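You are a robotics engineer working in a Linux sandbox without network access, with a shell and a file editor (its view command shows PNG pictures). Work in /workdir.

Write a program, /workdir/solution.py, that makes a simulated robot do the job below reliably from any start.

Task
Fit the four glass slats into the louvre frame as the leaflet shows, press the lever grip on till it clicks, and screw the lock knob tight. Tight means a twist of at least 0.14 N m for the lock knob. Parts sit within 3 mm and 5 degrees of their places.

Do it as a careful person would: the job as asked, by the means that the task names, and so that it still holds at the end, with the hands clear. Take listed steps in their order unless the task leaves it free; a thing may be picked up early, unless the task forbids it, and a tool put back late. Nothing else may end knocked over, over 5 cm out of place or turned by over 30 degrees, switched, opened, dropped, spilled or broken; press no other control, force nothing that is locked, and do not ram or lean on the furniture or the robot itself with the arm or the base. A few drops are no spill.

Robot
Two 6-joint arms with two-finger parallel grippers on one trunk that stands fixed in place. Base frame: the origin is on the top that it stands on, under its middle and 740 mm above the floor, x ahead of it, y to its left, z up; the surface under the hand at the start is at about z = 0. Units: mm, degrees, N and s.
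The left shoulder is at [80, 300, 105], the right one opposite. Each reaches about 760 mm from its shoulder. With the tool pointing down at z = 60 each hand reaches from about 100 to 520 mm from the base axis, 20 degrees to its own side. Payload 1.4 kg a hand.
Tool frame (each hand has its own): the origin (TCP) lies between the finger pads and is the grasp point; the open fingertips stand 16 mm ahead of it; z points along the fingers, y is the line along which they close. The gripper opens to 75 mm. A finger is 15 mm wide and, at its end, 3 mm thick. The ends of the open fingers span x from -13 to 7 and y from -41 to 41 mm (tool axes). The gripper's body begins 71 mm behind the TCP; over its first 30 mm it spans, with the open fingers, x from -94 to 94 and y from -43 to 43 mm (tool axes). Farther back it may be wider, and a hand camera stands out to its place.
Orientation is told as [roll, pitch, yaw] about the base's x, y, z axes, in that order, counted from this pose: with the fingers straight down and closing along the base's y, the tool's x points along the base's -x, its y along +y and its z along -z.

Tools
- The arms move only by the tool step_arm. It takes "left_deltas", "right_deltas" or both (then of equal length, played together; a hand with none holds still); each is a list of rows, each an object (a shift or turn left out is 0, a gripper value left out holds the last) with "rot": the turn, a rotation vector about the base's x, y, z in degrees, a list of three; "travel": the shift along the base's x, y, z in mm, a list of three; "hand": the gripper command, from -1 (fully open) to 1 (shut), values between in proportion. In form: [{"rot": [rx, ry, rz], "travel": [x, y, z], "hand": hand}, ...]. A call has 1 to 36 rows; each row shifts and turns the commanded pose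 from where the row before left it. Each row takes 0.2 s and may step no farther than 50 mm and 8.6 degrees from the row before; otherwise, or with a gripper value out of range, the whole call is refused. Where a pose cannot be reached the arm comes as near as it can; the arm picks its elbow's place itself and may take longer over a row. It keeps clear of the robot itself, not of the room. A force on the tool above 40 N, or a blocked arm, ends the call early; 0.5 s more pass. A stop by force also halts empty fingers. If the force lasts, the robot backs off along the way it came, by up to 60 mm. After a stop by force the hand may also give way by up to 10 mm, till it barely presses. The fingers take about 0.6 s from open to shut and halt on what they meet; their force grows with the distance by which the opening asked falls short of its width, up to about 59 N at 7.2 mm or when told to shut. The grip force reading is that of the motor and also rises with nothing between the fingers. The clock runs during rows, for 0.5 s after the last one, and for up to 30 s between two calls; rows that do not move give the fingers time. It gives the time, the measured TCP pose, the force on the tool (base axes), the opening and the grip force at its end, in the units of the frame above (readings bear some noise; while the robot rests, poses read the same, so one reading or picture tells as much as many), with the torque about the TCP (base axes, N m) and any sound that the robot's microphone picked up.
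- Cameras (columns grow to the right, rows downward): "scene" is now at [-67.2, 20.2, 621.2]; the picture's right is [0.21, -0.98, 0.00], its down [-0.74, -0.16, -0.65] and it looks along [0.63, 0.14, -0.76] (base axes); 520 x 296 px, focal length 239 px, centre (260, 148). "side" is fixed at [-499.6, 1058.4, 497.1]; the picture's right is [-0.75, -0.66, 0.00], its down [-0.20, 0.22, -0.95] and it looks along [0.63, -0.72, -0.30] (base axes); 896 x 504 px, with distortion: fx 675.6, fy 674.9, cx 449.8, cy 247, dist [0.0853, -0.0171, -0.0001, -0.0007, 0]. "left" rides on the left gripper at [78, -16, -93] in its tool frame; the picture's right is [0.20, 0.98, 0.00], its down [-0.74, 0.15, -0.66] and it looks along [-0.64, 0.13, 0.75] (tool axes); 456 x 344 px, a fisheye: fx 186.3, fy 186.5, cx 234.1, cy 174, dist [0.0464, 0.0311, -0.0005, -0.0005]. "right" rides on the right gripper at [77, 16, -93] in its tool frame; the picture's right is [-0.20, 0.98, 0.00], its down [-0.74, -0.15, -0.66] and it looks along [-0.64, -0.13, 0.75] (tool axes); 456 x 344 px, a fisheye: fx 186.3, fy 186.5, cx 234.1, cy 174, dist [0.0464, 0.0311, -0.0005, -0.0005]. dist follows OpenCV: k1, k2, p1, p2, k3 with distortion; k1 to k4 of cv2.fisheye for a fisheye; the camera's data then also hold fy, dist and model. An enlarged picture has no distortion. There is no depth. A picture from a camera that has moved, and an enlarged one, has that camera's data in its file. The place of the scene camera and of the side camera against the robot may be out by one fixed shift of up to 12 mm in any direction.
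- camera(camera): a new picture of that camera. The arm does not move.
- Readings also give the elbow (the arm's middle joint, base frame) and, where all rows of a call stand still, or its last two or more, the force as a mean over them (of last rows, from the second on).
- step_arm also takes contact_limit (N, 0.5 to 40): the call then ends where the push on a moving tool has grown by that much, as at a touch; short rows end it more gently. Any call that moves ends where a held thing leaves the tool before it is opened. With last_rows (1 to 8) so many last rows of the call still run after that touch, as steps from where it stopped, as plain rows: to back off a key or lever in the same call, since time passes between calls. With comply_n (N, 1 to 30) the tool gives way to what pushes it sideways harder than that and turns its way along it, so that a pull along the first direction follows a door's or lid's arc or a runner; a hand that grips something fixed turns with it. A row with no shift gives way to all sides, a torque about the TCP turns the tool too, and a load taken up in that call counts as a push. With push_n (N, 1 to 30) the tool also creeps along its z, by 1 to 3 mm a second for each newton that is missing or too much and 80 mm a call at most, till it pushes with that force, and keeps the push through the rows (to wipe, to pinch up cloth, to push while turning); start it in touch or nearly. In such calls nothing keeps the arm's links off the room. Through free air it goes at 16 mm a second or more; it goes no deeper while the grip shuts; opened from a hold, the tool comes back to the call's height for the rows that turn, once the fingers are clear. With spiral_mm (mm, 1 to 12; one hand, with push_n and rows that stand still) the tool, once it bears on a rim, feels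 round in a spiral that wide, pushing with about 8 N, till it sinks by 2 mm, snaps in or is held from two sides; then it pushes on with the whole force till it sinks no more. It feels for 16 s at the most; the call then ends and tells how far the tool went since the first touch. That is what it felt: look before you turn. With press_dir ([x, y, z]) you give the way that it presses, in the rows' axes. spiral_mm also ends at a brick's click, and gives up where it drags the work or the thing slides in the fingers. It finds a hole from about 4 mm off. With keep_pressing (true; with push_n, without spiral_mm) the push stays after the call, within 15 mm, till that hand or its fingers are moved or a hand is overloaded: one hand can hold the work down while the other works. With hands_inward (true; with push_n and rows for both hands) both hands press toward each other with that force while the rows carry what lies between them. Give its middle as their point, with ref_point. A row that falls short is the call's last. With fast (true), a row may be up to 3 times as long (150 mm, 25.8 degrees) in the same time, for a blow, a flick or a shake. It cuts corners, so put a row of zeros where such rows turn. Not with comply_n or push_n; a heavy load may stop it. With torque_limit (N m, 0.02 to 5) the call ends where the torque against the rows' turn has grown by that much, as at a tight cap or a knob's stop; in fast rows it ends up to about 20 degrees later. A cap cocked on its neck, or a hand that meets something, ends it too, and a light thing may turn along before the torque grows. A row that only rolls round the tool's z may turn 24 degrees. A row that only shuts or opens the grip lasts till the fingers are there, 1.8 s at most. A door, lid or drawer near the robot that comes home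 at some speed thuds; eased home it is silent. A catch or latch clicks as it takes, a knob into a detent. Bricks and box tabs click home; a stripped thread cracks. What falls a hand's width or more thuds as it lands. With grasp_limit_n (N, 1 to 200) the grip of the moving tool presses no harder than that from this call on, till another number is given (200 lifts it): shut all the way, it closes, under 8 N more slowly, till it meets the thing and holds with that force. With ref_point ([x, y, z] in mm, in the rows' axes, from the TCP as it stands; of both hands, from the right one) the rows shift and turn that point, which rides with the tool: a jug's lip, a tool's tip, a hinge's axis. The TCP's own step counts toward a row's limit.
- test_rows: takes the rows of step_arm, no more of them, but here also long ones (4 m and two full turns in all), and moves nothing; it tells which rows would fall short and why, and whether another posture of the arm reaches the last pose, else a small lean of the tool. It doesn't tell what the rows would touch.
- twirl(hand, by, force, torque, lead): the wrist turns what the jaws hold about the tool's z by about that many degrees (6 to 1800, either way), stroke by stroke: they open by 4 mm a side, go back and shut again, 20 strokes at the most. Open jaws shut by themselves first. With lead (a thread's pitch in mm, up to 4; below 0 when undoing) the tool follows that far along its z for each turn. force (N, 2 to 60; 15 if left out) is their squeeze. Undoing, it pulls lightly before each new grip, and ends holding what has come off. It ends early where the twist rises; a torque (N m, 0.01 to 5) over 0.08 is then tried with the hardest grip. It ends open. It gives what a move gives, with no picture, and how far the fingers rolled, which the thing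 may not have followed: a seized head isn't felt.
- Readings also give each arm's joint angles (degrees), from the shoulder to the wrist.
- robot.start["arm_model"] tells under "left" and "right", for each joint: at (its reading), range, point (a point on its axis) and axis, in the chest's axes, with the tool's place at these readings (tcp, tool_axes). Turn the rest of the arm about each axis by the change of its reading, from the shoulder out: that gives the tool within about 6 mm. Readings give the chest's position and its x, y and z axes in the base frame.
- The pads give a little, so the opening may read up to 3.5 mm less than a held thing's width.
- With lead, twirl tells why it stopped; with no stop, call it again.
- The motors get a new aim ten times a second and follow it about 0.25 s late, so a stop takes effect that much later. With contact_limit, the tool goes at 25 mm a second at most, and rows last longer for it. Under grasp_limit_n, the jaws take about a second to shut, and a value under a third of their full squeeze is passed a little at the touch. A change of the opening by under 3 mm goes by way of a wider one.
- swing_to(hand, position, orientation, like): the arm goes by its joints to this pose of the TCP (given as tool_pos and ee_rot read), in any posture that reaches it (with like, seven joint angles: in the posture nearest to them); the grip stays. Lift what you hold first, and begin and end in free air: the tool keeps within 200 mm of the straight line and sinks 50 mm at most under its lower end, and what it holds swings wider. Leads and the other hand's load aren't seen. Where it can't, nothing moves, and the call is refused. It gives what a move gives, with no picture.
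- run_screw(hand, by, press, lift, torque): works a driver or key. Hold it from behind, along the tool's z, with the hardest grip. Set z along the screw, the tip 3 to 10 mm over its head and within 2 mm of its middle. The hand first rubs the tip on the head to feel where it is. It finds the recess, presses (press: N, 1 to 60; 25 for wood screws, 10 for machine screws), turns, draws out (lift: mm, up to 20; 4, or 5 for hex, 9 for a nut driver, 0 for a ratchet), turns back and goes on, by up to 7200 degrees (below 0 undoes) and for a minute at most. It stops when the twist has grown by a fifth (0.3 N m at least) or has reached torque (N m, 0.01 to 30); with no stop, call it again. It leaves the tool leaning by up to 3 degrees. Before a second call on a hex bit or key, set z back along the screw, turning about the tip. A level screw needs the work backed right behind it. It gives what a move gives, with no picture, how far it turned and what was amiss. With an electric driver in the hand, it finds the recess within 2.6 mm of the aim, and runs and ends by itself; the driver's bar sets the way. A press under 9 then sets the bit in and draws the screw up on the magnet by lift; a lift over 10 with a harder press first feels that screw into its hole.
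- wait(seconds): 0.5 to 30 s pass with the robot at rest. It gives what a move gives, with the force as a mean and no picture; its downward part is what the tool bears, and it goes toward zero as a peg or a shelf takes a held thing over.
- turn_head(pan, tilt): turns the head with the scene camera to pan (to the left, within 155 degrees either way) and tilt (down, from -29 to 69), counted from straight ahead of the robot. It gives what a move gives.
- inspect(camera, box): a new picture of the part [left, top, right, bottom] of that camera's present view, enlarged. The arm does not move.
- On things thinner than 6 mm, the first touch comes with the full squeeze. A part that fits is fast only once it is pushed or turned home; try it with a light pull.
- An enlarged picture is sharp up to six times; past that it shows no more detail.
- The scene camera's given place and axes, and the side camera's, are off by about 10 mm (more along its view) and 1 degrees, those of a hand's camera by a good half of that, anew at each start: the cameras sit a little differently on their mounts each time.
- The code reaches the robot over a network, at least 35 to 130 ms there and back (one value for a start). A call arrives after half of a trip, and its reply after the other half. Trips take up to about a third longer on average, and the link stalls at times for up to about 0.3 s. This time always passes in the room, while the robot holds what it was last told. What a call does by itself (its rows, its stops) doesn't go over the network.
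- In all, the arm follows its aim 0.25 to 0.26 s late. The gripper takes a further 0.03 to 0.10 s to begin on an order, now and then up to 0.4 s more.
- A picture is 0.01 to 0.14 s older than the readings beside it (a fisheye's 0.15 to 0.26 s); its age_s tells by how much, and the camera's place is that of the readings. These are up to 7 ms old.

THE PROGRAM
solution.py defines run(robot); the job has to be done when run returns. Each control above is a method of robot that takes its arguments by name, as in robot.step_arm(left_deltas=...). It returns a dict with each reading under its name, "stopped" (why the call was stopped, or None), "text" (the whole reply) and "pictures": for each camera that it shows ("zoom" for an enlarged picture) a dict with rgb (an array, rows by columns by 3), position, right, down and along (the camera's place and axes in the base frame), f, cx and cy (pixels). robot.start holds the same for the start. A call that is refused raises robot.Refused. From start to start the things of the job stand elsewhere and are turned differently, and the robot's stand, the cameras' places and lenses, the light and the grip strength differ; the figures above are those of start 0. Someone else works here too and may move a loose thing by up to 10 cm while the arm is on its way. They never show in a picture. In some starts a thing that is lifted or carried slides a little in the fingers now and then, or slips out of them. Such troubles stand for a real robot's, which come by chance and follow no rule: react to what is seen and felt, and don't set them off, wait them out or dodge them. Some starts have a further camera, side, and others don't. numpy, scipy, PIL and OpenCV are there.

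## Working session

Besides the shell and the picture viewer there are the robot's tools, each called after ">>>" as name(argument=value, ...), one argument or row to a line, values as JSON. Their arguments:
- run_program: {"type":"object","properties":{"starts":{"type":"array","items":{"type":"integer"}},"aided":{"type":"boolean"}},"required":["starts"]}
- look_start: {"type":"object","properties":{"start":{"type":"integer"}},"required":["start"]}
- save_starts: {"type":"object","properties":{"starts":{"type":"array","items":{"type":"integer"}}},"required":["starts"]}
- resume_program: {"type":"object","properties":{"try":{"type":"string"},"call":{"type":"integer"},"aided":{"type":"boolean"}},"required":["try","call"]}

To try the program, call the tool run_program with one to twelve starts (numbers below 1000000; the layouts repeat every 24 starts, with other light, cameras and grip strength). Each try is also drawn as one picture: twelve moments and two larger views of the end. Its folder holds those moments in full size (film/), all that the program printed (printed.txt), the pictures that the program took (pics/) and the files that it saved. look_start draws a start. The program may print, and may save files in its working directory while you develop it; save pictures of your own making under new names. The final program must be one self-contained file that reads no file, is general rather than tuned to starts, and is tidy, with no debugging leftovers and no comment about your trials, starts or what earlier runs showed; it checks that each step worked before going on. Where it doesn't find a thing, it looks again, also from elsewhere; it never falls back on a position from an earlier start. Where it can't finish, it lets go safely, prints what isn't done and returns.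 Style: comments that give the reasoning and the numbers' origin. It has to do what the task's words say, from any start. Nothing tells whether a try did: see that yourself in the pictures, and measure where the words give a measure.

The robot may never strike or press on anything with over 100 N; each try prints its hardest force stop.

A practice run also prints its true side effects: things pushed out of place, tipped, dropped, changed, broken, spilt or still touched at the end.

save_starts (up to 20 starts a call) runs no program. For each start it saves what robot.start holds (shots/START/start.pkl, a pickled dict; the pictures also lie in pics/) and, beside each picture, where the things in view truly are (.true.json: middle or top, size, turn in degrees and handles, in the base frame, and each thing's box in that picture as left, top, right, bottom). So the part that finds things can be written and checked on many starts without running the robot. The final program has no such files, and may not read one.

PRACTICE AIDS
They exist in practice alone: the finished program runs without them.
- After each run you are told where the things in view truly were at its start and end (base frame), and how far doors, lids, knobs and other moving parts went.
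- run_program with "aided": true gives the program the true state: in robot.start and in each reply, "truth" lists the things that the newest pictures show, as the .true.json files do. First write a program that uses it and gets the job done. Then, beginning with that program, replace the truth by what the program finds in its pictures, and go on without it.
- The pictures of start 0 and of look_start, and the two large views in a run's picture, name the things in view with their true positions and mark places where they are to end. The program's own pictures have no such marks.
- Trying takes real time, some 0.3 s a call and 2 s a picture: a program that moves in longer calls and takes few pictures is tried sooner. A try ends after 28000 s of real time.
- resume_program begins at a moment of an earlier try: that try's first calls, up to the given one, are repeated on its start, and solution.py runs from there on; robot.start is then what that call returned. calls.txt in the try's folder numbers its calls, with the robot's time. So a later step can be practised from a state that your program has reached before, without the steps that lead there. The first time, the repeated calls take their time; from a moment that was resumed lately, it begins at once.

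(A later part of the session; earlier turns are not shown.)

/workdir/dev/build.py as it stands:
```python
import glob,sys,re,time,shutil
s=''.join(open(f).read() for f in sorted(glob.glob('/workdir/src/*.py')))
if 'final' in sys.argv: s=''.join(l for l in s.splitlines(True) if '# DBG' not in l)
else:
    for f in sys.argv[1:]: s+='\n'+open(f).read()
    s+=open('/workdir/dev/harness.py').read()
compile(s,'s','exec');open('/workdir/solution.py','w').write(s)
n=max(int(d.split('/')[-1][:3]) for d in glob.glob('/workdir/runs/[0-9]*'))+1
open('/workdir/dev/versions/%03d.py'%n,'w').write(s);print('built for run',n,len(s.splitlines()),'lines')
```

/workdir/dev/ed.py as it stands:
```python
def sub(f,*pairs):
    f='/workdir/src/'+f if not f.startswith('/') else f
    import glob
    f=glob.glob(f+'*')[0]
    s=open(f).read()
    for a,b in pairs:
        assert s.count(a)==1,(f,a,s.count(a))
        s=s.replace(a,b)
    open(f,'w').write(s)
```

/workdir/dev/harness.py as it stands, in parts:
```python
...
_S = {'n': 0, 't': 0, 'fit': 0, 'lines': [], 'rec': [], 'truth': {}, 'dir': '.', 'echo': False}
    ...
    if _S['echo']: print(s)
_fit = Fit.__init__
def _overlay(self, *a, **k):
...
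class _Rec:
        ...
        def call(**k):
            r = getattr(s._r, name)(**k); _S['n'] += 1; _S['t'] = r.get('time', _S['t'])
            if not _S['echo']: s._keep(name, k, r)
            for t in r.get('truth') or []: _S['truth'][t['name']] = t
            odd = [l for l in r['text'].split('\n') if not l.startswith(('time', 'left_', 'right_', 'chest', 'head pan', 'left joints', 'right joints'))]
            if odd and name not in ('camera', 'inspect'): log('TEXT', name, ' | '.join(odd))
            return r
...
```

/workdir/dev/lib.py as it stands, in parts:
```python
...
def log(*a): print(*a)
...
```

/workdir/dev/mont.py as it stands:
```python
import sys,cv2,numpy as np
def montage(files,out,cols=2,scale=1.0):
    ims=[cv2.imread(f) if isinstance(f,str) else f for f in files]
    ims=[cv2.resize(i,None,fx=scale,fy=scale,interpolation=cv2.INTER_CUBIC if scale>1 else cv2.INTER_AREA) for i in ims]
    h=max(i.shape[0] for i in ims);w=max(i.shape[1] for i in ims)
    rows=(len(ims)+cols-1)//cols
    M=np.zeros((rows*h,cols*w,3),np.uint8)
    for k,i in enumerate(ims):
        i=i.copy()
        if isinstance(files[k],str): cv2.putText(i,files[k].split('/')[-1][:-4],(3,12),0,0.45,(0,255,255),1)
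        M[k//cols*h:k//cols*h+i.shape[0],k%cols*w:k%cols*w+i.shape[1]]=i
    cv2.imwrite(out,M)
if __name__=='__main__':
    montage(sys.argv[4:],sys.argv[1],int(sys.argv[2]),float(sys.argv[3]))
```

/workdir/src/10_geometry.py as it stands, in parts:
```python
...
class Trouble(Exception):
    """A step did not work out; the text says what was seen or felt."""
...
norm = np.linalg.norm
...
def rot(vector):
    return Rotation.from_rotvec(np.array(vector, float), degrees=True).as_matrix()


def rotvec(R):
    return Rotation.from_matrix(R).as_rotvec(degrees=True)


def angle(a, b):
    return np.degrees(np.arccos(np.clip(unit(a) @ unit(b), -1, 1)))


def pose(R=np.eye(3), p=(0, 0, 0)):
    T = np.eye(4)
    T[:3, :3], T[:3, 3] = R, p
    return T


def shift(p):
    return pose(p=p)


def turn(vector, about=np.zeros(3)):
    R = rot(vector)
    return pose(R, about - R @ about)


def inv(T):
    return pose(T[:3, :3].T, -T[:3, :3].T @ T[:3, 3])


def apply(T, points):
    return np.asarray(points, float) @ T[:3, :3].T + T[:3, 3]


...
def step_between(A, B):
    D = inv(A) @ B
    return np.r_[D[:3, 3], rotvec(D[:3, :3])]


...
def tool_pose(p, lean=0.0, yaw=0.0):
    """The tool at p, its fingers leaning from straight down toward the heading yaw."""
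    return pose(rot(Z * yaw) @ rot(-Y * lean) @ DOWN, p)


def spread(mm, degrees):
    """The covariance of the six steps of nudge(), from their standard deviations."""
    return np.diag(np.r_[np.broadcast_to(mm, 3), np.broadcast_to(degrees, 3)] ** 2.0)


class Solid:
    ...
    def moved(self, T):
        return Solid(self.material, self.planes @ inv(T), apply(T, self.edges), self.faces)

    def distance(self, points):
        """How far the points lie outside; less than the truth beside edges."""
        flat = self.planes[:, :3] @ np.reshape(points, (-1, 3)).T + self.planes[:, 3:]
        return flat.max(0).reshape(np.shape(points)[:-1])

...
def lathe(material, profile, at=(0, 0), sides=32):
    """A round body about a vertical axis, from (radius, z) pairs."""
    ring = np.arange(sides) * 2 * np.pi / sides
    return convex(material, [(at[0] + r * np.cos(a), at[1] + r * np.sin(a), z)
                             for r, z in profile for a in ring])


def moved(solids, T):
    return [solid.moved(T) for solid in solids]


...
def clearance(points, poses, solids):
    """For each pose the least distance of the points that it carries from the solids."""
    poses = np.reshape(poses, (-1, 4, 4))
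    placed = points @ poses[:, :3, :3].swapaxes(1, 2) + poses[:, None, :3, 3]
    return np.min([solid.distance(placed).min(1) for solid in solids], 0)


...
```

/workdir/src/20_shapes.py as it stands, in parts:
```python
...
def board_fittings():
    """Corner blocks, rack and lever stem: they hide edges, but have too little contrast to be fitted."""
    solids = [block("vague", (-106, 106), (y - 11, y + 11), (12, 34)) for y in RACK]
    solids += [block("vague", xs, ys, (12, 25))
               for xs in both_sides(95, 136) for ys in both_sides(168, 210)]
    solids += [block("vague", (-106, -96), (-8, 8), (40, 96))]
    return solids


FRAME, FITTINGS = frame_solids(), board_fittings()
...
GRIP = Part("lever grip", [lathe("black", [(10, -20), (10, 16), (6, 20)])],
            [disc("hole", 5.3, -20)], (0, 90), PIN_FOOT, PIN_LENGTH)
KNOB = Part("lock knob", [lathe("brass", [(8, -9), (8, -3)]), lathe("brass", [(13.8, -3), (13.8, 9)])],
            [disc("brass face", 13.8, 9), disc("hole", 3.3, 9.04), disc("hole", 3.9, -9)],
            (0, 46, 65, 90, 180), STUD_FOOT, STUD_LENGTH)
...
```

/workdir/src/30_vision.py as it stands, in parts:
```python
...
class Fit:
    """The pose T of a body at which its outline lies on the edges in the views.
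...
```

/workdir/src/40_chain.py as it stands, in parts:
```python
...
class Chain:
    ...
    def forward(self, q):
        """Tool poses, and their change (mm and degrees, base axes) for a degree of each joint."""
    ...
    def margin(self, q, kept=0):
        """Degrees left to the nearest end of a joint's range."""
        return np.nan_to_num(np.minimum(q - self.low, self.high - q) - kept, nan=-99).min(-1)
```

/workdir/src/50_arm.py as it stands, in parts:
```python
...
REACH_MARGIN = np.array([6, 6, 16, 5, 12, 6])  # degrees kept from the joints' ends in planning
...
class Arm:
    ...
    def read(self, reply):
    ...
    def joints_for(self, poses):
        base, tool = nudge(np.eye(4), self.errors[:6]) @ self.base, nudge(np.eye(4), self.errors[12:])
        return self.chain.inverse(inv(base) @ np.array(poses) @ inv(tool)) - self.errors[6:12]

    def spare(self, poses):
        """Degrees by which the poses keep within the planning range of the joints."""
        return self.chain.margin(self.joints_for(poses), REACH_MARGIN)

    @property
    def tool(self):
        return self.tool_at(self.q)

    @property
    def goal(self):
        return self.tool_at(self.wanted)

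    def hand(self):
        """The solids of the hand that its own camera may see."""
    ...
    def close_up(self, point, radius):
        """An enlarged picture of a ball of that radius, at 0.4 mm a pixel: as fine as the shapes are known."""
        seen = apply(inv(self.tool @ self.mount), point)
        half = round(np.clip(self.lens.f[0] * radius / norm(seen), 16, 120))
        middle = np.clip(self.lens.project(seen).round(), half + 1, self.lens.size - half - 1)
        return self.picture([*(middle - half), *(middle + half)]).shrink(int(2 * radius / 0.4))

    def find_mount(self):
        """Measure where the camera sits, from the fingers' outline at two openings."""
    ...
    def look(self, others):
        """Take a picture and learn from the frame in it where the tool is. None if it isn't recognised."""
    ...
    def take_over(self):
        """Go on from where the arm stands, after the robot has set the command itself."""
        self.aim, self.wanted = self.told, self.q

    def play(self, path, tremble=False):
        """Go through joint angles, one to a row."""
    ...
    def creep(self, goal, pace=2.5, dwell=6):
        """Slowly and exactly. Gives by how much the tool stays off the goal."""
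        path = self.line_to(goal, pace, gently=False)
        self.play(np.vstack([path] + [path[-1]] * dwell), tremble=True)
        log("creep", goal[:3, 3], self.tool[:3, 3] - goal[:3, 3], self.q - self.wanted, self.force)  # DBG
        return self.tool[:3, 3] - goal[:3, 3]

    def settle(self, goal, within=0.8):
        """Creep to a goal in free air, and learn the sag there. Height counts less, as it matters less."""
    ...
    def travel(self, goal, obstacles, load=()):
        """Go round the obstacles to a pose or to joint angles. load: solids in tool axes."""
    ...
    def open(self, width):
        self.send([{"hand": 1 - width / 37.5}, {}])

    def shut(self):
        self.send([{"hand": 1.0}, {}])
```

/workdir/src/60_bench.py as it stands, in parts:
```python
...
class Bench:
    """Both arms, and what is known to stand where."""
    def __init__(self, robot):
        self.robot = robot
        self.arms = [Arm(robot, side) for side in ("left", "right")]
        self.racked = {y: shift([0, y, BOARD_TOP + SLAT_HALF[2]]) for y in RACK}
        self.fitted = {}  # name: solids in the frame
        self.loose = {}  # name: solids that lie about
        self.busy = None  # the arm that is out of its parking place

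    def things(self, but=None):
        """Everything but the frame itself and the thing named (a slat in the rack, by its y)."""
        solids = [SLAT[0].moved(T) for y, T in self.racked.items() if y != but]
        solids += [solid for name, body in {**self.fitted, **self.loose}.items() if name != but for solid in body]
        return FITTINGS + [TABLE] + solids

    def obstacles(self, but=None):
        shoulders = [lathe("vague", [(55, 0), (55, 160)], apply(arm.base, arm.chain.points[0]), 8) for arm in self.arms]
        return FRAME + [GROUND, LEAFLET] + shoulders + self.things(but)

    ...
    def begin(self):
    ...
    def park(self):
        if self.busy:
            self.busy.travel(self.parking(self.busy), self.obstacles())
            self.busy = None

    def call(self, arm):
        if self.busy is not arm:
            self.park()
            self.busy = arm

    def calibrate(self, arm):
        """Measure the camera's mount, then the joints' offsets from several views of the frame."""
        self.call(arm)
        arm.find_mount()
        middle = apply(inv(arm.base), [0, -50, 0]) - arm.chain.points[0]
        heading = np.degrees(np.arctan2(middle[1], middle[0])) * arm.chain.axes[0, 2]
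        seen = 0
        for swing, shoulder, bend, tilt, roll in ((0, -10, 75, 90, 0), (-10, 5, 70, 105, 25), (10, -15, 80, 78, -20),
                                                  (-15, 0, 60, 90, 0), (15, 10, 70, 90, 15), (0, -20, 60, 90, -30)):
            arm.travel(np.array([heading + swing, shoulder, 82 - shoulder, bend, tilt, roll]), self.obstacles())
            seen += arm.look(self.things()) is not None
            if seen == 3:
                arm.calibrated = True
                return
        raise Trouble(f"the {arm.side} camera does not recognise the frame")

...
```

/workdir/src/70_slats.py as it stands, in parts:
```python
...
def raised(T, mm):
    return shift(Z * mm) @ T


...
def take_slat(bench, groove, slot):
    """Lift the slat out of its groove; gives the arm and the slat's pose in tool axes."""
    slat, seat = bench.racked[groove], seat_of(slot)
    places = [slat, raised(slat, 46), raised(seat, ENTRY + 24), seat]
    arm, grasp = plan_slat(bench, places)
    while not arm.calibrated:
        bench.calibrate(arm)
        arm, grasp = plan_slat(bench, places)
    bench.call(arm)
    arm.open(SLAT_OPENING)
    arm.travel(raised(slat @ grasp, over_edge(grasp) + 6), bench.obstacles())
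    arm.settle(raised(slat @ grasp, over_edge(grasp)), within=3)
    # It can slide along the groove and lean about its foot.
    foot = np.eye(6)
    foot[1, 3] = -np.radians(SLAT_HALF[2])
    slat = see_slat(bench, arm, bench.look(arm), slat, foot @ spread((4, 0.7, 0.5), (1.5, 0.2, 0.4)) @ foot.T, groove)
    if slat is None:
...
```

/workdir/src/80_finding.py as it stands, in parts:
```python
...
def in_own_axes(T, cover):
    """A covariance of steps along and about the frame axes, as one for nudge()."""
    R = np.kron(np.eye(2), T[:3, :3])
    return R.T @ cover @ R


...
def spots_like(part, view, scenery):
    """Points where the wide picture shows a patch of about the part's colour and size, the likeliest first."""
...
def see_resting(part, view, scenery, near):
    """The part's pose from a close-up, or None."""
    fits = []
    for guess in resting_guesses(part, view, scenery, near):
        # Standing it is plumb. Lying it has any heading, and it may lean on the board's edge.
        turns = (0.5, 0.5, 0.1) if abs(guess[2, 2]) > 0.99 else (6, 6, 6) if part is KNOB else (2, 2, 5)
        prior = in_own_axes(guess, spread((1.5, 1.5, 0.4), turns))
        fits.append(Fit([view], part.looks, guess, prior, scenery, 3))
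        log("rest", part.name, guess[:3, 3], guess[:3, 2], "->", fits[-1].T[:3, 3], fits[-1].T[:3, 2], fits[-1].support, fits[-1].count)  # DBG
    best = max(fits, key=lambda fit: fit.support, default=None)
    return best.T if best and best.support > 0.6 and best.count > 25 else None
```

View /tmp/a.png

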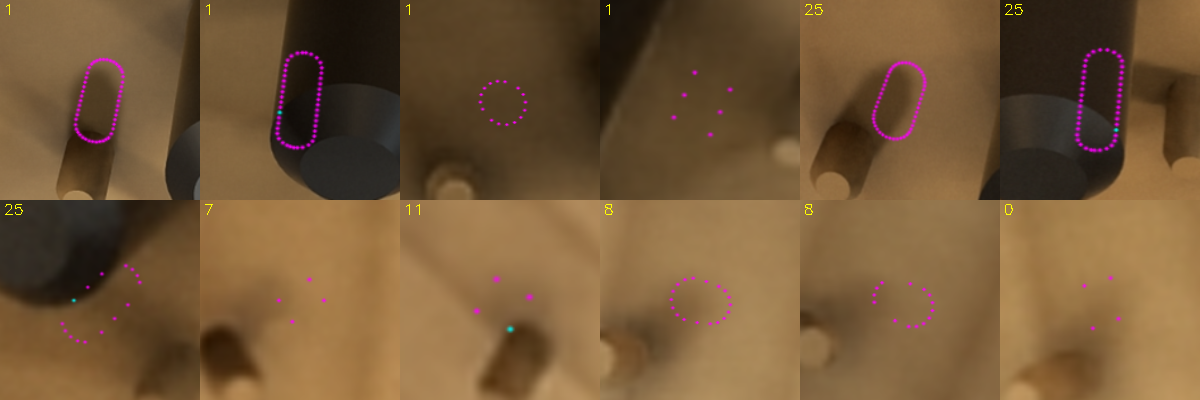

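```bash
cd /workdir && python3 - <<'E'
import sys;sys.path.insert(0,'dev')
from ed import sub
sub('20',('''    """Corner blocks, rack and lever stem: they''','''    """Rack, corner blocks, lever stem and a peg: they'''),
('''(-8, 8), (40, 96))]''','''(-8, 8), (40, 96)), lathe("vague", [(3, 12), (3, 26)], (40, 265), 8)]'''))
sub('60',('''        self.loose = {}  # name: solids that lie about
''','''        self.loose = {}  # part: the pose at which it was last seen
'''),('''self.fitted = {}  # name: solids in the frame''','''self.fitted = {}  # slot or part: its solids in the frame'''),
('''        """Everything but the frame itself and the thing named (a slat in the rack, by its y)."""''','''        """Everything but the frame itself and one part or slat (named by the y of its groove or slot)."""'''),
('''        solids += [solid for name, body in {**self.fitted, **self.loose}.items() if name != but for solid in body]
''','''        solids += [solid for name, body in self.fitted.items() if name != but for solid in body]
        solids += [solid for part, T in self.loose.items() if part != but for solid in moved(part.body, T)]
'''))
sub('80',('''    best = max(fits, key=lambda fit: fit.support, default=None)
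    return best.T if best and best.support > 0.6 and best.count > 25 else None
''','''    fits = [fit for fit in fits if fit.support > 0.62 and fit.count > 25]
    if not fits:
        return None
    T = max(fits, key=lambda fit: fit.count * (3 - 2 / fit.support)).T  # a miss weighs as two matches
    tilt = angle(T[:3, 2], Z)
    if not 10 < tilt < 170:
        return pose(rot(Y * 180 * (tilt > 90)), T[:3, 3])
    return pose(rot(Z * np.degrees(np.arctan2(T[1, 2], T[0, 2]))) @ rot(Y * tilt), T[:3, 3])


def look_for(bench, arm, part, view):
    """Update the part's pose: from a close-up where it was last seen, or else where the wide view suggests."""
    scenery = bench.scenery(arm, part)
    last = [bench.loose.pop(part)[:3, 3]] if part in bench.loose else []
    for point in last + spots_like(part, view, scenery):
        T = see_resting(part, arm.close_up(point, 42), scenery, point)
        if T is not None:
            log("seen", part.name, T[:3, 3], angle(T[:3, 2], Z), true_of(part.name))  # DBG
            bench.loose[part] = T
            return True
    return False


def survey(bench, wanted):
    """Look over the bench till that part is found: first beside the frame, where such parts are laid out."""
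    stations = [(-20, 380, -10), (-20, 250, -32), (20, 290, 12), (-120, 450, -25), (0, 100, -15), (-200, 420, -32),
                (0, -80, -15), (-170, 0, -32), (0, -280, -15), (-170, -280, -32), (0, -450, -15)]
    for x, y, shoulder in stations:
        arm = min(bench.arms, key=lambda arm: norm(apply(arm.base, arm.chain.points[0]) - [x, y, 0]))
        bench.ready(arm)
        arm.open(75)
        # The forearm is kept level, so the fingers stay 170 mm or more over the table.
        arm.travel(np.array([arm.facing([x, y, 0]), shoulder, 82 - shoulder, 80, 90, 0]), bench.obstacles())
        view = bench.look(arm)
        for part in (GRIP, KNOB):
            if part not in bench.fitted and part not in bench.loose:
                look_for(bench, arm, part, view)
        # The other part may be in the hand's way, so it is sought too, but only close by.
        other = KNOB if wanted is GRIP else GRIP
        if wanted in bench.loose and (other in {**bench.loose, **bench.fitted} or (x, y, shoulder) in stations[2:]):
            return
    raise Trouble(f"the {wanted.name} is not in sight")
'''))
sub('50',('''    @property
    def tool(self):''','''    def facing(self, point):
        """The first joint's angle at which the arm points there."""
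        x, y, _ = apply(inv(self.base), point) - self.chain.points[0]
        return np.clip(np.degrees(np.arctan2(y, x)), -110, 110) * self.chain.axes[0, 2]

    @property
    def tool(self):'''))
sub('60',('''    def call(self, arm):
        if self.busy is not arm:
            self.park()
            self.busy = arm
''','''    def ready(self, arm):
        if self.busy is not arm:
            self.park()
            self.busy = arm
        if not arm.calibrated:
            self.calibrate(arm)
'''),('''        self.call(arm)
        arm.find_mount()
        middle = apply(inv(arm.base), [0, -50, 0]) - arm.chain.points[0]
        heading = np.degrees(np.arctan2(middle[1], middle[0])) * arm.chain.axes[0, 2]
        seen = 0
''','''        arm.find_mount()
        heading, seen = arm.facing([0, -50, 0]), 0
'''))
sub('70',('bench.calibrate(arm)','bench.ready(arm)'),('bench.call(arm)','bench.ready(arm)'))
s=open('dev/harness.py').read()
s=s.replace("_fit = Fit.__init__","""def true_of(name):
    t = _S['truth']
    if name not in t or 'louvre frame' not in t: return ''
    return 'TRUE %s tilt %s yaw %s' % (np.array(t[name]['centre']) - np.array(t['louvre frame']['centre']) * [1, 1, 0], t[name].get('tilt'), t[name].get('yaw'))
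_fit = Fit.__init__""",1)
open('dev/harness.py','w').write(s)
E
echo "def true_of(n): return ''" >> dev/lib.py
cat > src/82_fetching.py <<'E'
# ---------------------------------------------------------------- fetching grip and knob

PINCH = shift(Z * 10)  # where a part's axis crosses the pads, in tool axes: 6 mm from their tips
HOVER = 45  # a hand this far over its grasp clears either part
# How the tool may lean against the part's axis at the post. The arm doesn't get high enough for the
# grip without some lean; the knob is turned about the tool's own axis.
WORKING_LEANS = {GRIP: (20, 30, 10), KNOB: (0,)}
GRASP_HEIGHT = 3  # the middle of the knob's lobes, and near the grip's centre of gravity


def opening_for(part):
    return 2 * part.radius + 16


def grasps_round(lean, height=GRASP_HEIGHT):
    """Tool poses in a part's axes, from all headings."""
    return np.array([tool_pose(Z * height, lean, yaw) @ inv(PINCH) for yaw in range(0, 360, 10)])


def easiest(arm, part, poses, rise, obstacles):
    """The index of the tool pose that leaves most room, there and that much higher; None if none does."""
    poses = np.array([poses, raised(np.array(poses), rise)])
    q = arm.joints_for(poses).reshape(2, -1, 6)
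    spare = arm.chain.margin(q, REACH_MARGIN).min(0)
    usable = np.flatnonzero((spare > 0) & (abs(poses[0, :, 2, 1]) < 0.2))  # the fingers close about level
    if not len(usable):
        return None
    hull = arm.hull(opening_for(part))
    upright = [solid for solid in obstacles if solid.material not in ("board", "table")]
    room = np.minimum(clearance(hull, poses[:, usable], upright) - 5,  # only the fingers may come near the wood
                      clearance(hull[hull[:, 2] < -20], poses[:, usable], obstacles) - 8).reshape(2, -1).min(0)
    strain = abs(q[0, usable, 4] - 90) / 10 + abs(q[0, usable, 5]) / 20
    ease_ = np.where(room > 0, np.minimum(room, 12) + np.minimum(spare[usable], 8) - strain, -np.inf)
    return usable[ease_.argmax()] if room.max() > 0 else None


def plan_grasp(bench, arm, part, T, lean, height=GRASP_HEIGHT, rise=HOVER):
    grasps = grasps_round(lean, height)
    posts = FRAME[-4:]  # a part's own post is inside it
    index = easiest(arm, part, T @ grasps, rise, [s for s in bench.obstacles(part) if s not in posts])
    return None if index is None else grasps[index]


def plan_post(bench, arm, part, lean):
    """The grasp from the best heading at the post."""
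    return plan_grasp(bench, arm, part, part.seat, lean, rise=part.post_length + 12)


def plan_rest(bench, arm, part, grasp, tilt):
    """A free place on the table to set the part down at that tilt, for a better grasp; or None."""
    shoulder = apply(arm.base, arm.chain.points[0])[:2]
    spots = np.mgrid[-200:161:40, -440:461:40, 1:2].reshape(3, -1).T
    things = [solid for solid in bench.obstacles(part) if solid.material != "table"]
    spots = spots[np.min([solid.distance(spots) for solid in things], 0) > 55]
    # The arm is at its best 280 mm out.
    spots = sorted(spots[:, :2], key=lambda s: abs(norm(s - shoulder) - 280) + 0.2 * norm(s - bench.loose[part][:2, 3]))
    for spot in spots[:4]:
        R = rot(Y * tilt)
        rests = np.array([pose(rot(Z * yaw) @ R, [*spot, part.height(R)]) for yaw in range(0, 360, 10)])
        if tilt > 20:  # it has to be turned further, so the next grasp should gain 30 degrees
            rests = rests[arm.spare(raised(rests @ grasps_round(tilt - 30)[0], HOVER)) > 0]
        index = easiest(arm, part, rests @ grasp, HOVER, bench.obstacles(part)) if len(rests) else None
        if index is not None:
            return rests[index]


def plan_part(bench, part):
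    """The arm, the grasp, and the pose to set the part down in; that is None if it can go to its post."""
    T = bench.loose[part]
    for arm, lean in itertools.product(bench.arms, WORKING_LEANS[part]):
        grasp = plan_grasp(bench, arm, part, T, lean)
        if grasp is not None and plan_post(bench, arm, part, lean) is not None:
            return arm, grasp, None
    # It lies, or stands in a tight place. Held near its top, it can be set down with more lean.
    height = max(part.half - 9, GRASP_HEIGHT)
    for arm, lean in itertools.product(bench.arms, sorted(range(-40, 181, 5), key=abs)):
        grasp = plan_grasp(bench, arm, part, T, lean, height)
        if grasp is None:
            continue
        # Let go at up to 12 degrees, a part rights itself: the grip topples only at 25, the knob at 35.
        for tilt in sorted(part.tilts + (6, 12)):
            rest = plan_rest(bench, arm, part, grasp, tilt)
            if rest is not None:
                return arm, grasp, rest
    raise Trouble(f"no hand gets at the {part.name}")


def see_near(bench, arm, part, guess, covers):
    """The pose of a part that is about at the guess, or None. covers: ever wider priors, in tool axes."""
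    view, scenery = arm.close_up(guess[:3, 3], 34), bench.scenery(arm, part)
    for cover in covers:
        fit = Fit([view], part.looks, guess, in_own_axes(inv(arm.tool) @ guess, cover), scenery, 3)
        log("near", part.name, fit.T[:3, 3], step_between(guess, fit.T), fit.support, fit.count, np.sqrt(np.diag(fit.doubt)), true_of(part.name))  # DBG
        if fit.support > 0.65 and fit.count > 20:
            return fit.T


def see_held_part(bench, arm, part, held):
    """Look at the frame and at the part in the fingers; gives the part's pose in tool axes."""
    if abs(arm.width - 2 * part.radius) > 4:
        raise Trouble(f"the {part.name} is not in the fingers")
    bench.look(arm, moved(part.body, held))
    T = see_near(bench, arm, part, arm.tool @ held,
                 [spread((slide, 0.4, slide), (1, swing, 1)) for slide, swing in ((1, 2), (5, 10))])
    if T is None:
        raise Trouble(f"the {part.name} is not seen in the fingers")
    return inv(arm.tool) @ T


def reach_for(bench, part):
    """Bring the open fingers round the part, following it if it has moved. Gives the plan."""
    for _ in range(6):
        if part not in bench.loose:
            survey(bench, part)
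        planned, (arm, grasp, rest) = bench.loose[part], plan_part(bench, part)
        log("plan", part.name, arm.side, angle(-grasp[:3, 2], Z), arm.joints_for(planned @ grasp)[0], None if rest is None else (rest[:3, 3], angle(rest[:3, 2], Z)))  # DBG
        bench.ready(arm)
        arm.open(opening_for(part))
        arm.travel(raised(planned @ grasp, HOVER), bench.obstacles())
        arm.settle(raised(planned @ grasp, HOVER), within=2)
        for height in (HOVER, 0, 0, 0):
            if not look_for(bench, arm, part, bench.look(arm)):
                break
            T = bench.loose[part]
            if norm(T[:3, 3] - planned[:3, 3]) > 9 or angle(T[:3, 2], planned[:3, 2]) > 12:
                break
            if height == 0 and norm((T @ grasp)[:3, 3] - arm.tool[:3, 3]) < 1.5:
                return arm, grasp, rest
            if height:
                arm.creep(raised(T @ grasp, HOVER - 10), pace=4, dwell=2)
            arm.settle(T @ grasp, within=1)
        arm.creep(raised(arm.goal, HOVER - height), pace=5, dwell=0)
    raise Trouble(f"the fingers don't get round the {part.name}")


def let_go(arm, part):
    """Take the strain out of the arm, open and rise."""
    arm.play([arm.q] * 4, tremble=True)
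    arm.open(opening_for(part))
    arm.creep(raised(arm.goal, 30), pace=5, dwell=0)


def fetch(bench, part):
    """Get the part into a grasp in which it can go on its post; gives the arm and its pose in tool axes."""
    for _ in range(5):
        arm, grasp, rest = reach_for(bench, part)
        arm.shut()
        log("width", arm.width, arm.reply[arm.side + "_grip_force"])  # DBG
        held = inv(arm.tool) @ bench.loose.pop(part)
        held = pose(inv(grasp)[:3, :3], held[:3, 3] * [1, 0, 1])  # the pads square it and centre it
        arm.creep(raised(arm.goal, HOVER), pace=5, dwell=0)
        held = see_held_part(bench, arm, part, held)
        if rest is None:
            return arm, held
        arm.travel(raised(rest, HOVER) @ inv(held), bench.obstacles(), moved(part.body, held))
        arm.settle(raised(rest, 12) @ inv(held), within=1.5)
        held = see_held_part(bench, arm, part, held)
        arm.creep(raised(rest, -1) @ inv(held))
        let_go(arm, part)
        bench.loose[part] = rest
        look_for(bench, arm, part, bench.look(arm))
    raise Trouble(f"the {part.name} can't be stood upright")


def line_up(bench, arm, part, held):
    """Hold the part 4 mm over its post. Gives its seat as turned to suit the arm, and its pose in tool axes."""
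    grasp = plan_post(bench, arm, part, min(WORKING_LEANS[part], key=lambda lean: abs(lean - angle(held[:3, 2], -Z))))
    spin = rotvec((grasp @ held)[:3, :3])
    seat = part.seat @ turn(Z * np.copysign(norm(spin), spin[2]))
    arm.travel(raised(seat, part.post_length + 14) @ inv(held), bench.obstacles(), moved(part.body, held))
    for height in (10, 4, 4, 4, 4):
        above = raised(seat, part.post_length + height)
        arm.settle(above @ inv(held), within=0.6 if height == 4 else 3)
        held = see_held_part(bench, arm, part, held)
        off = apply(inv(above) @ arm.tool @ held, -Z * part.half)
        log("off", off[:2], step_between(above, arm.tool @ held))  # DBG
        if height == 4 and norm(off[:2]) < 0.8:
            break
    return seat, held


E
cat > dev/exp8.py <<'E'
def run(robot):
    b=Bench(robot);b.begin()
    def st(tag):
        r=a.reply;T=a.tool@held
        J=a.chain.forward(a.q)[1];W=np.r_[r['left_ft_force'],r['left_moment']]
        tau=np.r_[np.degrees(J[:3])/1000,J[3:]].T@W
        log(tag,'part',T[:3,3]-seat[:3,3],rotvec(T[:3,:3]@seat[:3,:3].T),'W',W,'tau',tau,'dq',a.wanted+a.lead-a.q,a.width,r['stopped'])
    a,held=fetch(b,GRIP);seat,held=line_up(b,a,GRIP,held)
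    for h in (20,14,8,4,0):
        a.creep(raised(seat,h)@inv(held),dwell=3);st('h%d'%h)
    K=np.array([80,80,80,10,10,10.]);l0=a.lead
    for F in (4,8,12,16,20,25,30):
        J=a.chain.forward(a.q)[1]
        a.lead=l0+np.degrees(np.degrees(J[2])/1000*-F/K)
        z=(a.tool@held)[2,3]-seat[2,3]
        a.creep(raised(seat,z)@inv(held),pace=50,dwell=3);st('F%d'%F)
        if 'click' in a.reply['text']: break
    a.lead=l0;a.play([a.q]*4,tremble=True);st('rel');held=see_held_part(b,a,GRIP,held);st('seen')
    let_go(a,GRIP);b.fitted[GRIP]=moved(GRIP.body,seat);b.look(a);see_near(b,a,GRIP,seat,[spread(2,1)])
    a,held=fetch(b,KNOB);seat,held=line_up(b,a,KNOB,held)
    for h in (12,10,8,6):
        a.creep(raised(seat,h)@inv(held),dwell=3);st('h%d'%h)
    a.play([a.q]*2,tremble=True);held=see_held_part(b,a,KNOB,held)
    for k in range(8):
        a.read(robot.twirl(hand='left',by=360 if k<2 else 720,force=15,torque=0.2,lead=1));a.take_over();st('tw');log(a.q)
        b.look(a);see_near(b,a,KNOB,raised(seat,(a.tool@held)[2,3]-seat[2,3]),[spread(3,1)])
        if a.reply['stopped']: break
E
python3 dev/build.py dev/exp8.py
```

```text
built for run 17 1472 lines
```

>>> run_program(
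  starts=[2],
  aided=true,
)

```text
start 2: the program ran to its end; ended at 446 s after 120 calls; force stops 0; side effects: none; picture: runs/017_start2/film.png
truly, at the start (base frame, mm): glass slat middle [365.0, -60.0, 62.0], turned -90.0 degrees; glass slat middle [365.0, -103.0, 62.0], turned -90.0 degrees; glass slat middle [365.0, -146.0, 62.0], turned -90.0 degrees; glass slat middle [365.0, -189.0, 62.0], turned -90.0 degrees; lever grip middle [311.0, 522.0, 20.0], turned 42.0 degrees; lock knob middle [286.0, 472.0, 21.0], turned 57.0 degrees; louvre frame middle [365.0, 190.0, 68.0], turned -90.0 degrees; tambi press work board middle [425.0, 520.0, -235.0], turned 0.0 degrees; louvre work board middle [385.0, 140.0, 17.0], turned -90.0 degrees
truly, at the end (base frame, mm): glass slat middle [365.0, -60.0, 62.0], turned -90.0 degrees; glass slat middle [365.0, -103.0, 62.0], turned -90.0 degrees; glass slat middle [365.0, -146.0, 62.0], turned -90.0 degrees; glass slat middle [365.0, -189.0, 62.0], turned -90.0 degrees; lever grip middle [264.0, 190.0, 120.0], turned -27.0 degrees; lock knob middle [252.0, 101.0, 94.0], turned -120.0 degrees; louvre frame middle [365.0, 190.0, 68.0], turned -90.0 degrees; louvre work board middle [385.0, 140.0, 17.0], turned -90.0 degrees; louvre leaflet middle [665.0, 140.0, 133.0], turned -90.0 degrees
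```

```bash
cd /workdir && grep -v ' creep \| rest ' runs/017_start2/log.txt | cut -c1-330
```

```text
6 16s f2 frame [363.99 185.36  -7.14] 0.88
10 20s f5 mount left [ 4.12 -5.81 -7.96 -0.13  0.27  0.24] [0.98 0.9 ]
13 30s f7 look left [-1.11 -1.53 -4.    0.84 -0.41 -0.88] 0.94 580 [0.5  0.44 0.25 0.08 0.07 0.06]
15 34s f9 look left [-4.41 -0.78 -1.43  0.1  -0.38 -0.07] 0.93 341 [0.75 0.51 0.43 0.12 0.12 0.07]
17 38s f10 look left [ 0.89  0.54  0.42 -0.36  0.43 -0.05] 0.92 456 [0.45 0.47 0.42 0.08 0.08 0.06]
21 49s f12 look left [ 2.39  0.37 -2.15 -0.17 -0.41 -0.45] 0.94 226 [0.55 0.52 0.56 0.12 0.1  0.09]
22 49s f15 seen lever grip [-54.   333.23  20.19] 0.00 TRUE [-54. 332.  20.] tilt 0 yaw 42.0
23 49s f22 seen lock knob [-79.2  282.36  21.22] 0.00 TRUE [-79. 282.  21.] tilt 0 yaw 57.0
23 49s f22 plan lever grip left 20.00 [-41.98   8.25 117.65  33.8   90.32  -3.54] None
27 59s f23 look left [ 1.58 -0.72  0.71  0.15  0.21  0.02] 0.84 103 [0.48 0.38 0.39 0.15 0.12 0.11]
28 59s f26 seen lever grip [-53.29 332.92  20.47] 0.00 TRUE [-54. 332.  20.] tilt 0 yaw 42.0
31 66s f27 look left [ 0.46 -0.25 -0.09 -0.01 -0.02  0.02] 0.85 103 [0.45 0.31 0.31 0.16 0.14 0.12]
32 66s f29 seen lever grip [-53.7  332.79  20.76] 0.00 TRUE [-54. 332.  20.] tilt 0 yaw 42.0
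35 73s f30 look left [-0.52 -0.27  0.05 -0.01 -0.22  0.02] 0.87 109 [0.47 0.31 0.32 0.16 0.14 0.13]
36 73s f31 seen lever grip [-53.82 332.83  20.62] 0.00 TRUE [-54. 332.  20.] tilt 0 yaw 42.0
37 75s f31 width 18.70 55.00
39 78s f32 look left [ 0.14 -0.02  0.11  0.    0.   -0.07] 0.95 121 [0.51 0.35 0.37 0.15 0.12 0.11]
40 78s f33 near lever grip [-53.64 332.24  62.4 ] [-0.25 -0.14  0.27 -0.42  0.53  0.01] 1.00 57 [0.44 0.45 0.34 1.08 1.05 1.  ] TRUE [-54. 332.  61.] tilt 1 yaw 42.0
44 91s f34 look left [-0.49 -0.02 -0.33  0.06  0.15  0.22] 0.91 566 [0.35 0.29 0.2  0.06 0.06 0.05]
45 91s f35 near lever grip [-101.13   -0.02  154.05] [ 0.13  0.05 -0.1  -0.12 -0.11  0.05] 0.95 54 [0.44 0.45 0.35 1.07 1.01 0.99] TRUE [-101.    0.  154.] tilt 1 yaw -28.0
45 91s f35 off [0.02 0.03] [ 0.01 -0.04  0.05  0.2  -0.01 -0.01]
50 104s f36 look left [-0.28  0.08 -0.15  0.05 -0.07  0.08] 0.92 577 [0.3  0.25 0.18 0.06 0.05 0.04]
51 104s f37 near lever grip [-101.35    0.01  147.22] [ 0.07  0.04 -0.06 -0.01  0.05  0.04] 0.98 56 [0.44 0.44 0.34 1.06 1.03 0.99] TRUE [-101.    0.  148.] tilt 1 yaw -28.0
51 104s f37 off [-0.2  -0.28] [-0.09 -0.23 -0.78 -0.15  0.31 -0.12]
52 106s f37 h20 part [ 0.03  0.12 20.95] [0.1  0.22 0.07] W [ 1.   -0.3   0.7   0.04 -0.03  0.02] tau [-0.07 -0.11 -0.42 -0.28  0.09 -0.01] dq [ 0.1  -0.26  0.14 -0.38 -0.26 -0.04] 18.70 None
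53 108s f37 h14 part [ 0.14  0.24 14.52] [0.11 0.17 0.01] W [ 0.3   0.   -0.2   0.01 -0.03  0.06] tau [-0.09  0.03 -0.02 -0.08  0.07  0.04] dq [ 0.13 -0.21 -0.   -0.25 -0.25  0.05] 18.70 None
54 111s f37 h8 part [ 0.48 -0.15  9.78] [-0.01  0.03  0.06] W [ 0.4  -1.    0.6   0.    0.03  0.02] tau [ 0.14 -0.07 -0.33 -0.2  -0.12  0.05] dq [ 0.11 -0.16  0.23 -0.34 -0.25 -0.03] 18.70 None
55 113s f37 h4 part [ 0.16 -0.52  4.57] [0.03 0.11 0.14] W [ 0.2   0.7   0.4   0.01  0.02 -0.02] tau [-0.15 -0.07 -0.06  0.04  0.11 -0.05] dq [-0.03 -0.2  -0.01 -0.15 -0.32 -0.24] 18.70 None
56 115s f37 h0 part [0.01 0.1  1.05] [-0.06 -0.    0.16] W [-0.2  -1.    0.7   0.03  0.05  0.03] tau [ 0.2  -0.08 -0.22 -0.05 -0.15  0.07] dq [ 0.12  0.03 -0.07 -0.18 -0.25 -0.12] 18.70 None
57 116s f37 TEXT step_arm heard: snap
57 116s f37 F4 part [-0.12 -0.23 -0.18] [0.04 0.37 0.11] W [-0.2  -1.1   2.9  -0.01  0.14  0.  ] tau [ 0.25 -0.49 -0.82 -0.1  -0.24  0.07] dq [ 0.11  0.3   0.55  1.1  -0.21 -0.1 ] 18.70 None
58 118s f37 F8 part [-0.59 -0.69 -0.55] [ 0.07  0.31 -0.05] W [ 1.2   0.1   6.7  -0.18 -0.09 -0.03] tau [-0.12 -1.57 -2.38 -0.71  0.01 -0.02] dq [-0.1   0.97  1.55  1.92 -0.32 -0.11] 18.70 None
59 120s f37 F12 part [-0.54  0.14 -0.79] [0.17 0.61 0.13] W [-0.6  -0.8  10.8  -0.06 -0.13  0.04] tau [ 0.19 -2.44 -3.31 -0.59 -0.12  0.07] dq [ 0.13  1.34  2.63  2.66 -0.32 -0.05] 18.70 None
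60 122s f37 F16 part [-1.33 -0.34 -1.37] [ 0.03  0.52 -0.12] W [-0.9  -0.2  14.6  -0.06 -0.13 -0.02] tau [ 0.16 -3.26 -4.32 -0.63 -0.07 -0.  ] dq [ 0.01  2.2   3.2   3.73 -0.23  0.05] 18.70 None
61 124s f37 F20 part [-1.96 -0.66 -3.14] [ 0.16  0.82 -0.14] W [ 1.    1.1  17.7  -0.1  -0.04 -0.03] tau [-0.3  -3.82 -5.39 -0.93  0.2  -0.08] dq [-0.12  2.59  3.98  4.79 -0.26 -0.05] 18.70 None
62 125s f37 F25 part [-3.7   1.04 -5.93] [ 0.5   1.38 -0.01] W [ 0.1  -0.2  23.8  -0.07 -0.12 -0.02] tau [ 0.05 -5.12 -7.14 -1.15  0.02 -0.03] dq [ 0.03  3.22  4.97  5.39 -0.32 -0.01] 18.70 None
63 127s f37 F30 part [-4.15  0.75 -6.6 ] [ 0.39  1.22 -0.1 ] W [-0.6   0.5  27.7  -0.13 -0.14 -0.03] tau [-0.   -6.   -8.14 -1.15  0.02 -0.04] dq [-0.08  4.16  6.27  5.83 -0.38 -0.01] 18.70 None
64 129s f37 rel part [ 0.03 -0.73 -0.37] [-0.13 -0.15 -0.23] W [-0.4  -0.1   3.2  -0.17 -0.11 -0.03] tau [ 0.09 -0.87 -1.07 -0.26 -0.14  0.02] dq [ 0.1   0.38  0.64  0.17 -0.4   0.22] 18.70 None
65 129s f38 look left [ 0.11  0.24  0.01  0.01  0.13 -0.05] 0.92 568 [0.27 0.21 0.17 0.05 0.05 0.04]
66 129s f39 near lever grip [-101.11   -0.18  120.19] [-0.28 -0.21  0.4  -0.6   0.71  0.02] 1.00 57 [0.43 0.44 0.32 1.08 1.05 0.99] TRUE [-101.    0.  120.] tilt 0 yaw -28.0
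66 129s f39 seen part [-0.01 -0.18  0.19] [ 0.35  0.68 -0.08] W [-0.4  -0.1   3.2  -0.17 -0.11 -0.03] tau [ 0.09 -0.87 -1.07 -0.26 -0.14  0.02] dq [ 0.1   0.38  0.64  0.17 -0.4   0.22] 18.70 None
70 135s f40 look left [-0.23 -0.07 -0.07 -0.02 -0.14  0.07] 0.92 573 [0.3  0.23 0.19 0.05 0.05 0.04]
71 135s f41 near lever grip [-101.19    0.06  120.07] [-0.08 -0.07  0.07 -0.21  0.17  0.05] 0.99 88 [0.37 0.39 0.45 0.59 0.55 0.99] TRUE [-101.    0.  120.] tilt 0 yaw -27.0
71 135s f41 plan lock knob left 0.00 [-37.89  15.53 108.33  55.57  90.9    0.64] None
76 149s f43 look left [ 1.3   0.86  2.29 -0.11 -0.15 -0.37] 0.90 202 [0.25 0.31 0.2  0.1  0.08 0.07]
77 149s f50 seen lock knob [-78.83 282.67  21.32] 0.00 TRUE [-79. 282.  21.] tilt 0 yaw 58.0
80 157s f51 look left [ 0.52 -0.01  0.02 -0.05 -0.06 -0.02] 0.81 149 [0.22 0.28 0.11 0.1  0.08 0.08]
81 157s f58 seen lock knob [-78.96 282.53  21.35] 0.00 TRUE [-79. 282.  21.] tilt 0 yaw 58.0
82 160s f58 width 26.90 55.30
84 162s f59 look left [-0.52 -0.18  0.52 -0.02 -0.16  0.1 ] 0.90 200 [0.22 0.3  0.18 0.1  0.07 0.07]
85 162s f60 near lock knob [-76.37 284.44  62.1 ] [ 0.02 -0.04  0.44  0.28 -0.38 -0.02] 0.95 120 [0.23 0.27 0.39 0.57 0.57 0.98] TRUE [-76. 284.  61.] tilt 0 yaw 58.0
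89 178s f61 look left [-1.02 -0.79 -0.07  0.19  0.22 -0.02] 0.89 387 [0.27 0.37 0.33 0.09 0.07 0.06]
90 178s f62 near lock knob [-114.38  -89.48  114.35] [-0.08 -0.11  0.16 -0.09 -0.03 -0.01] 0.98 124 [0.23 0.27 0.38 0.57 0.6  0.98] TRUE [-114.  -90.  114.] tilt 0 yaw -62.0
90 178s f62 off [ 1.  -0.8] [ 1.   -0.78 -1.65 -0.08  0.05  0.18]
93 185s f63 look left [-0.36 -0.02  0.27  0.03 -0.01  0.03] 0.91 396 [0.24 0.33 0.3  0.08 0.07 0.06]
94 185s f64 near lock knob [-113.97  -89.52  109.01] [ 0.11  0.02 -0.16 -0.04  0.04  0.02] 1.00 125 [0.23 0.27 0.38 0.58 0.6  0.98] TRUE [-114.  -90.  109.] tilt 0 yaw -63.0
94 185s f64 off [ 0.84 -0.43] [ 0.83 -0.41 -0.99 -0.12 -0.02 -0.04]
97 191s f65 look left [-0.23  0.02 -0.03 -0.    0.07 -0.03] 0.92 401 [0.24 0.31 0.3  0.08 0.07 0.06]
98 191s f66 near lock knob [-113.15  -89.04  110.79] [-0.07 -0.03  0.07 -0.06 -0.01 -0.02] 0.99 127 [0.23 0.27 0.37 0.56 0.59 0.98] TRUE [-113.  -90.  111.] tilt 0 yaw -62.0
98 191s f66 off [0.03 0.05] [ 0.01  0.06  0.79 -0.09 -0.13  0.16]
99 193s f66 h12 part [ 0.31 -0.01 13.31] [-0.08  0.02  0.02] W [-0.4   0.8  -0.2  -0.03  0.01  0.01] tau [-0.08  0.02  0.24  0.19 -0.    0.02] dq [-0.14 -0.05 -0.29  0.   -0.01 -0.11] 26.90 None
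100 195s f66 h10 part [ 0.4   0.01 11.61] [-0.01  0.04  0.13] W [ 0.4  -0.3  -0.6   0.02  0.03  0.  ] tau [-0.02  0.2   0.04 -0.1  -0.01 -0.02] dq [-0.13 -0.13 -0.14 -0.14 -0.04 -0.21] 26.90 None
101 197s f66 h8 part [ 0.47  0.57 10.04] [0.   0.17 0.15] W [ 0.4  -1.2   0.    0.01  0.03  0.04] tau [ 0.11  0.04 -0.27 -0.26 -0.09  0.03] dq [ 0.01 -0.13 -0.05 -0.32  0.06 -0.1 ] 26.90 None
102 199s f66 h6 part [-0.14  0.62  6.32] [0.05 0.2  0.18] W [-0.6   0.3  -0.6   0.01  0.    0.02] tau [ 0.04  0.16  0.29  0.13 -0.05  0.04] dq [-0.08 -0.1  -0.49  0.04  0.05 -0.21] 26.90 None
104 200s f67 look left [ 0.15  0.07  0.29 -0.01  0.04  0.01] 0.89 386 [0.22 0.3  0.28 0.07 0.06 0.06]
105 200s f68 near lock knob [-112.98  -88.3   100.5 ] [-0.07  0.    0.09  0.24 -0.03  0.04] 1.00 124 [0.23 0.27 0.38 0.58 0.6  0.98] TRUE [-113.  -89.  101.] tilt 0 yaw -62.0
106 230s f68 TEXT twirl fingers rolled: 360.0 | strokes: 3
106 230s f68 tw part [0.29 3.31 5.96] [-1.1  -0.18  7.28] W [-0.3  -0.3  -0.6  -0.04 -0.02  0.06] tau [ 0.06  0.11  0.08 -0.07 -0.09  0.08] dq [-0.22 -0.06 -0.59  0.26 -0.07 -0.18] 42.50 None
106 230s f68 [ 49.7    9.09  97.12  72.73  90.3  -24.7 ]
107 230s f69 look left [ 0.    0.26  0.   -0.02 -0.06 -0.01] 0.85 417 [0.21 0.28 0.21 0.07 0.06 0.05]
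108 230s f70 near lock knob [-113.01  -88.67   99.25] [-0.38 -0.   -0.91  0.33  0.02  0.03] 0.96 135 [0.24 0.31 0.41 0.53 0.59 0.98] TRUE [-113.  -89.   99.] tilt 0 yaw -52.0
109 261s f70 TEXT twirl fingers rolled: 360.0 | strokes: 3
109 261s f70 tw part [-0.87  2.59  6.15] [-1.09 -0.11 13.18] W [ 0.6  -0.2  -0.2  -0.04  0.    0.03] tau [-0.11  0.03 -0.12 -0.17  0.02  0.01] dq [-0.22 -0.06 -0.59  0.26 -0.07 -0.18] 42.10 None
109 261s f70 [ 49.09   9.4   96.79  72.8   90.31 -19.38]
110 261s f71 look left [ 0.68  0.01 -0.23  0.07  0.19 -0.15] 0.85 434 [0.22 0.28 0.22 0.07 0.06 0.05]
111 261s f72 near lock knob [-113.32  -88.47   98.7 ] [-0.4  -0.37 -1.52 -0.05  0.06 -0.  ] 0.99 140 [0.21 0.33 0.4  0.5  0.57 0.98] TRUE [-113.  -89.   98.] tilt 0 yaw -42.0
112 315s f72 TEXT twirl fingers rolled: 720.0 | strokes: 5
112 315s f72 tw part [-1.73  2.78  6.81] [-1.7  -0.92 28.2 ] W [-0.8   1.1  -0.4  -0.02 -0.01  0.  ] tau [-0.05  0.07  0.41  0.29  0.02  0.  ] dq [-0.22 -0.06 -0.59  0.26 -0.07 -0.18] 42.50 None
112 315s f72 [47.48  8.74 97.28 71.93 90.71 -6.21]
113 315s f73 look left [ 0.16  0.21 -0.3  -0.01 -0.06 -0.  ] 0.89 465 [0.26 0.26 0.24 0.06 0.06 0.05]
114 315s f74 near lock knob [-113.59  -88.67   97.14] [-0.09 -0.51 -4.06 -0.09 -0.04  0.02] 1.00 138 [0.13 0.37 0.41 0.5  0.57 0.98] TRUE [-113.  -89.   97.] tilt 0 yaw -15.0
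115 371s f74 TEXT twirl fingers rolled: 720.0 | strokes: 6
115 371s f74 tw part [-1.78  2.39  8.62] [-1.6  -0.42 43.49] W [-1.6   1.3  -2.1  -0.01  0.05  0.  ] tau [ 0.07  0.55  0.99  0.45 -0.07  0.  ] dq [-0.22 -0.06 -0.59  0.26 -0.07 -0.18] 41.30 None
115 371s f74 [45.15  8.96 96.79 72.5  90.46  6.8 ]
116 371s f75 look left [ 0.6   0.14 -0.37 -0.1  -0.05  0.06] 0.89 497 [0.28 0.24 0.23 0.06 0.06 0.04]
117 371s f76 near lock knob [-113.69  -88.85   95.35] [ 0.12 -0.5  -7.79 -0.05 -0.24  0.01] 0.99 135 [0.09 0.38 0.43 0.53 0.59 0.98] TRUE [-113.  -89.   95.] tilt 0 yaw 1.0
118 446s f76 TEXT twirl fingers rolled: 331.0 | strokes: 7 | stopped: the twist at the wrist rose to the torque asked for
118 446s f76 tw part [ 4.12 -0.58 12.69] [-1.5   0.03 98.55] W [ 2.4  -0.2   0.9   0.02  0.05  0.03] tau [-0.47 -0.15 -0.66 -0.42  0.18  0.07] dq [-0.22 -0.06 -0.59  0.26 -0.07 -0.18] 74.50 the twist at the wrist rose to the torque asked for
118 446s f76 [ 38.2    5.34 100.3   72.75  90.48  54.99]
119 446s f77 look left [ 1.3  -0.06  0.71 -0.18  0.22  0.28] 0.89 413 [0.39 0.32 0.24 0.07 0.09 0.06]
120 446s f78 near lock knob [-114.    -89.63   95.71] [  0.94  -0.38 -10.62  -0.08  -0.43  -0.02] 0.98 130 [0.3  0.19 0.44 0.59 0.59 0.98] TRUE [-113.  -89.   94.] tilt 0 yaw -120.0
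```

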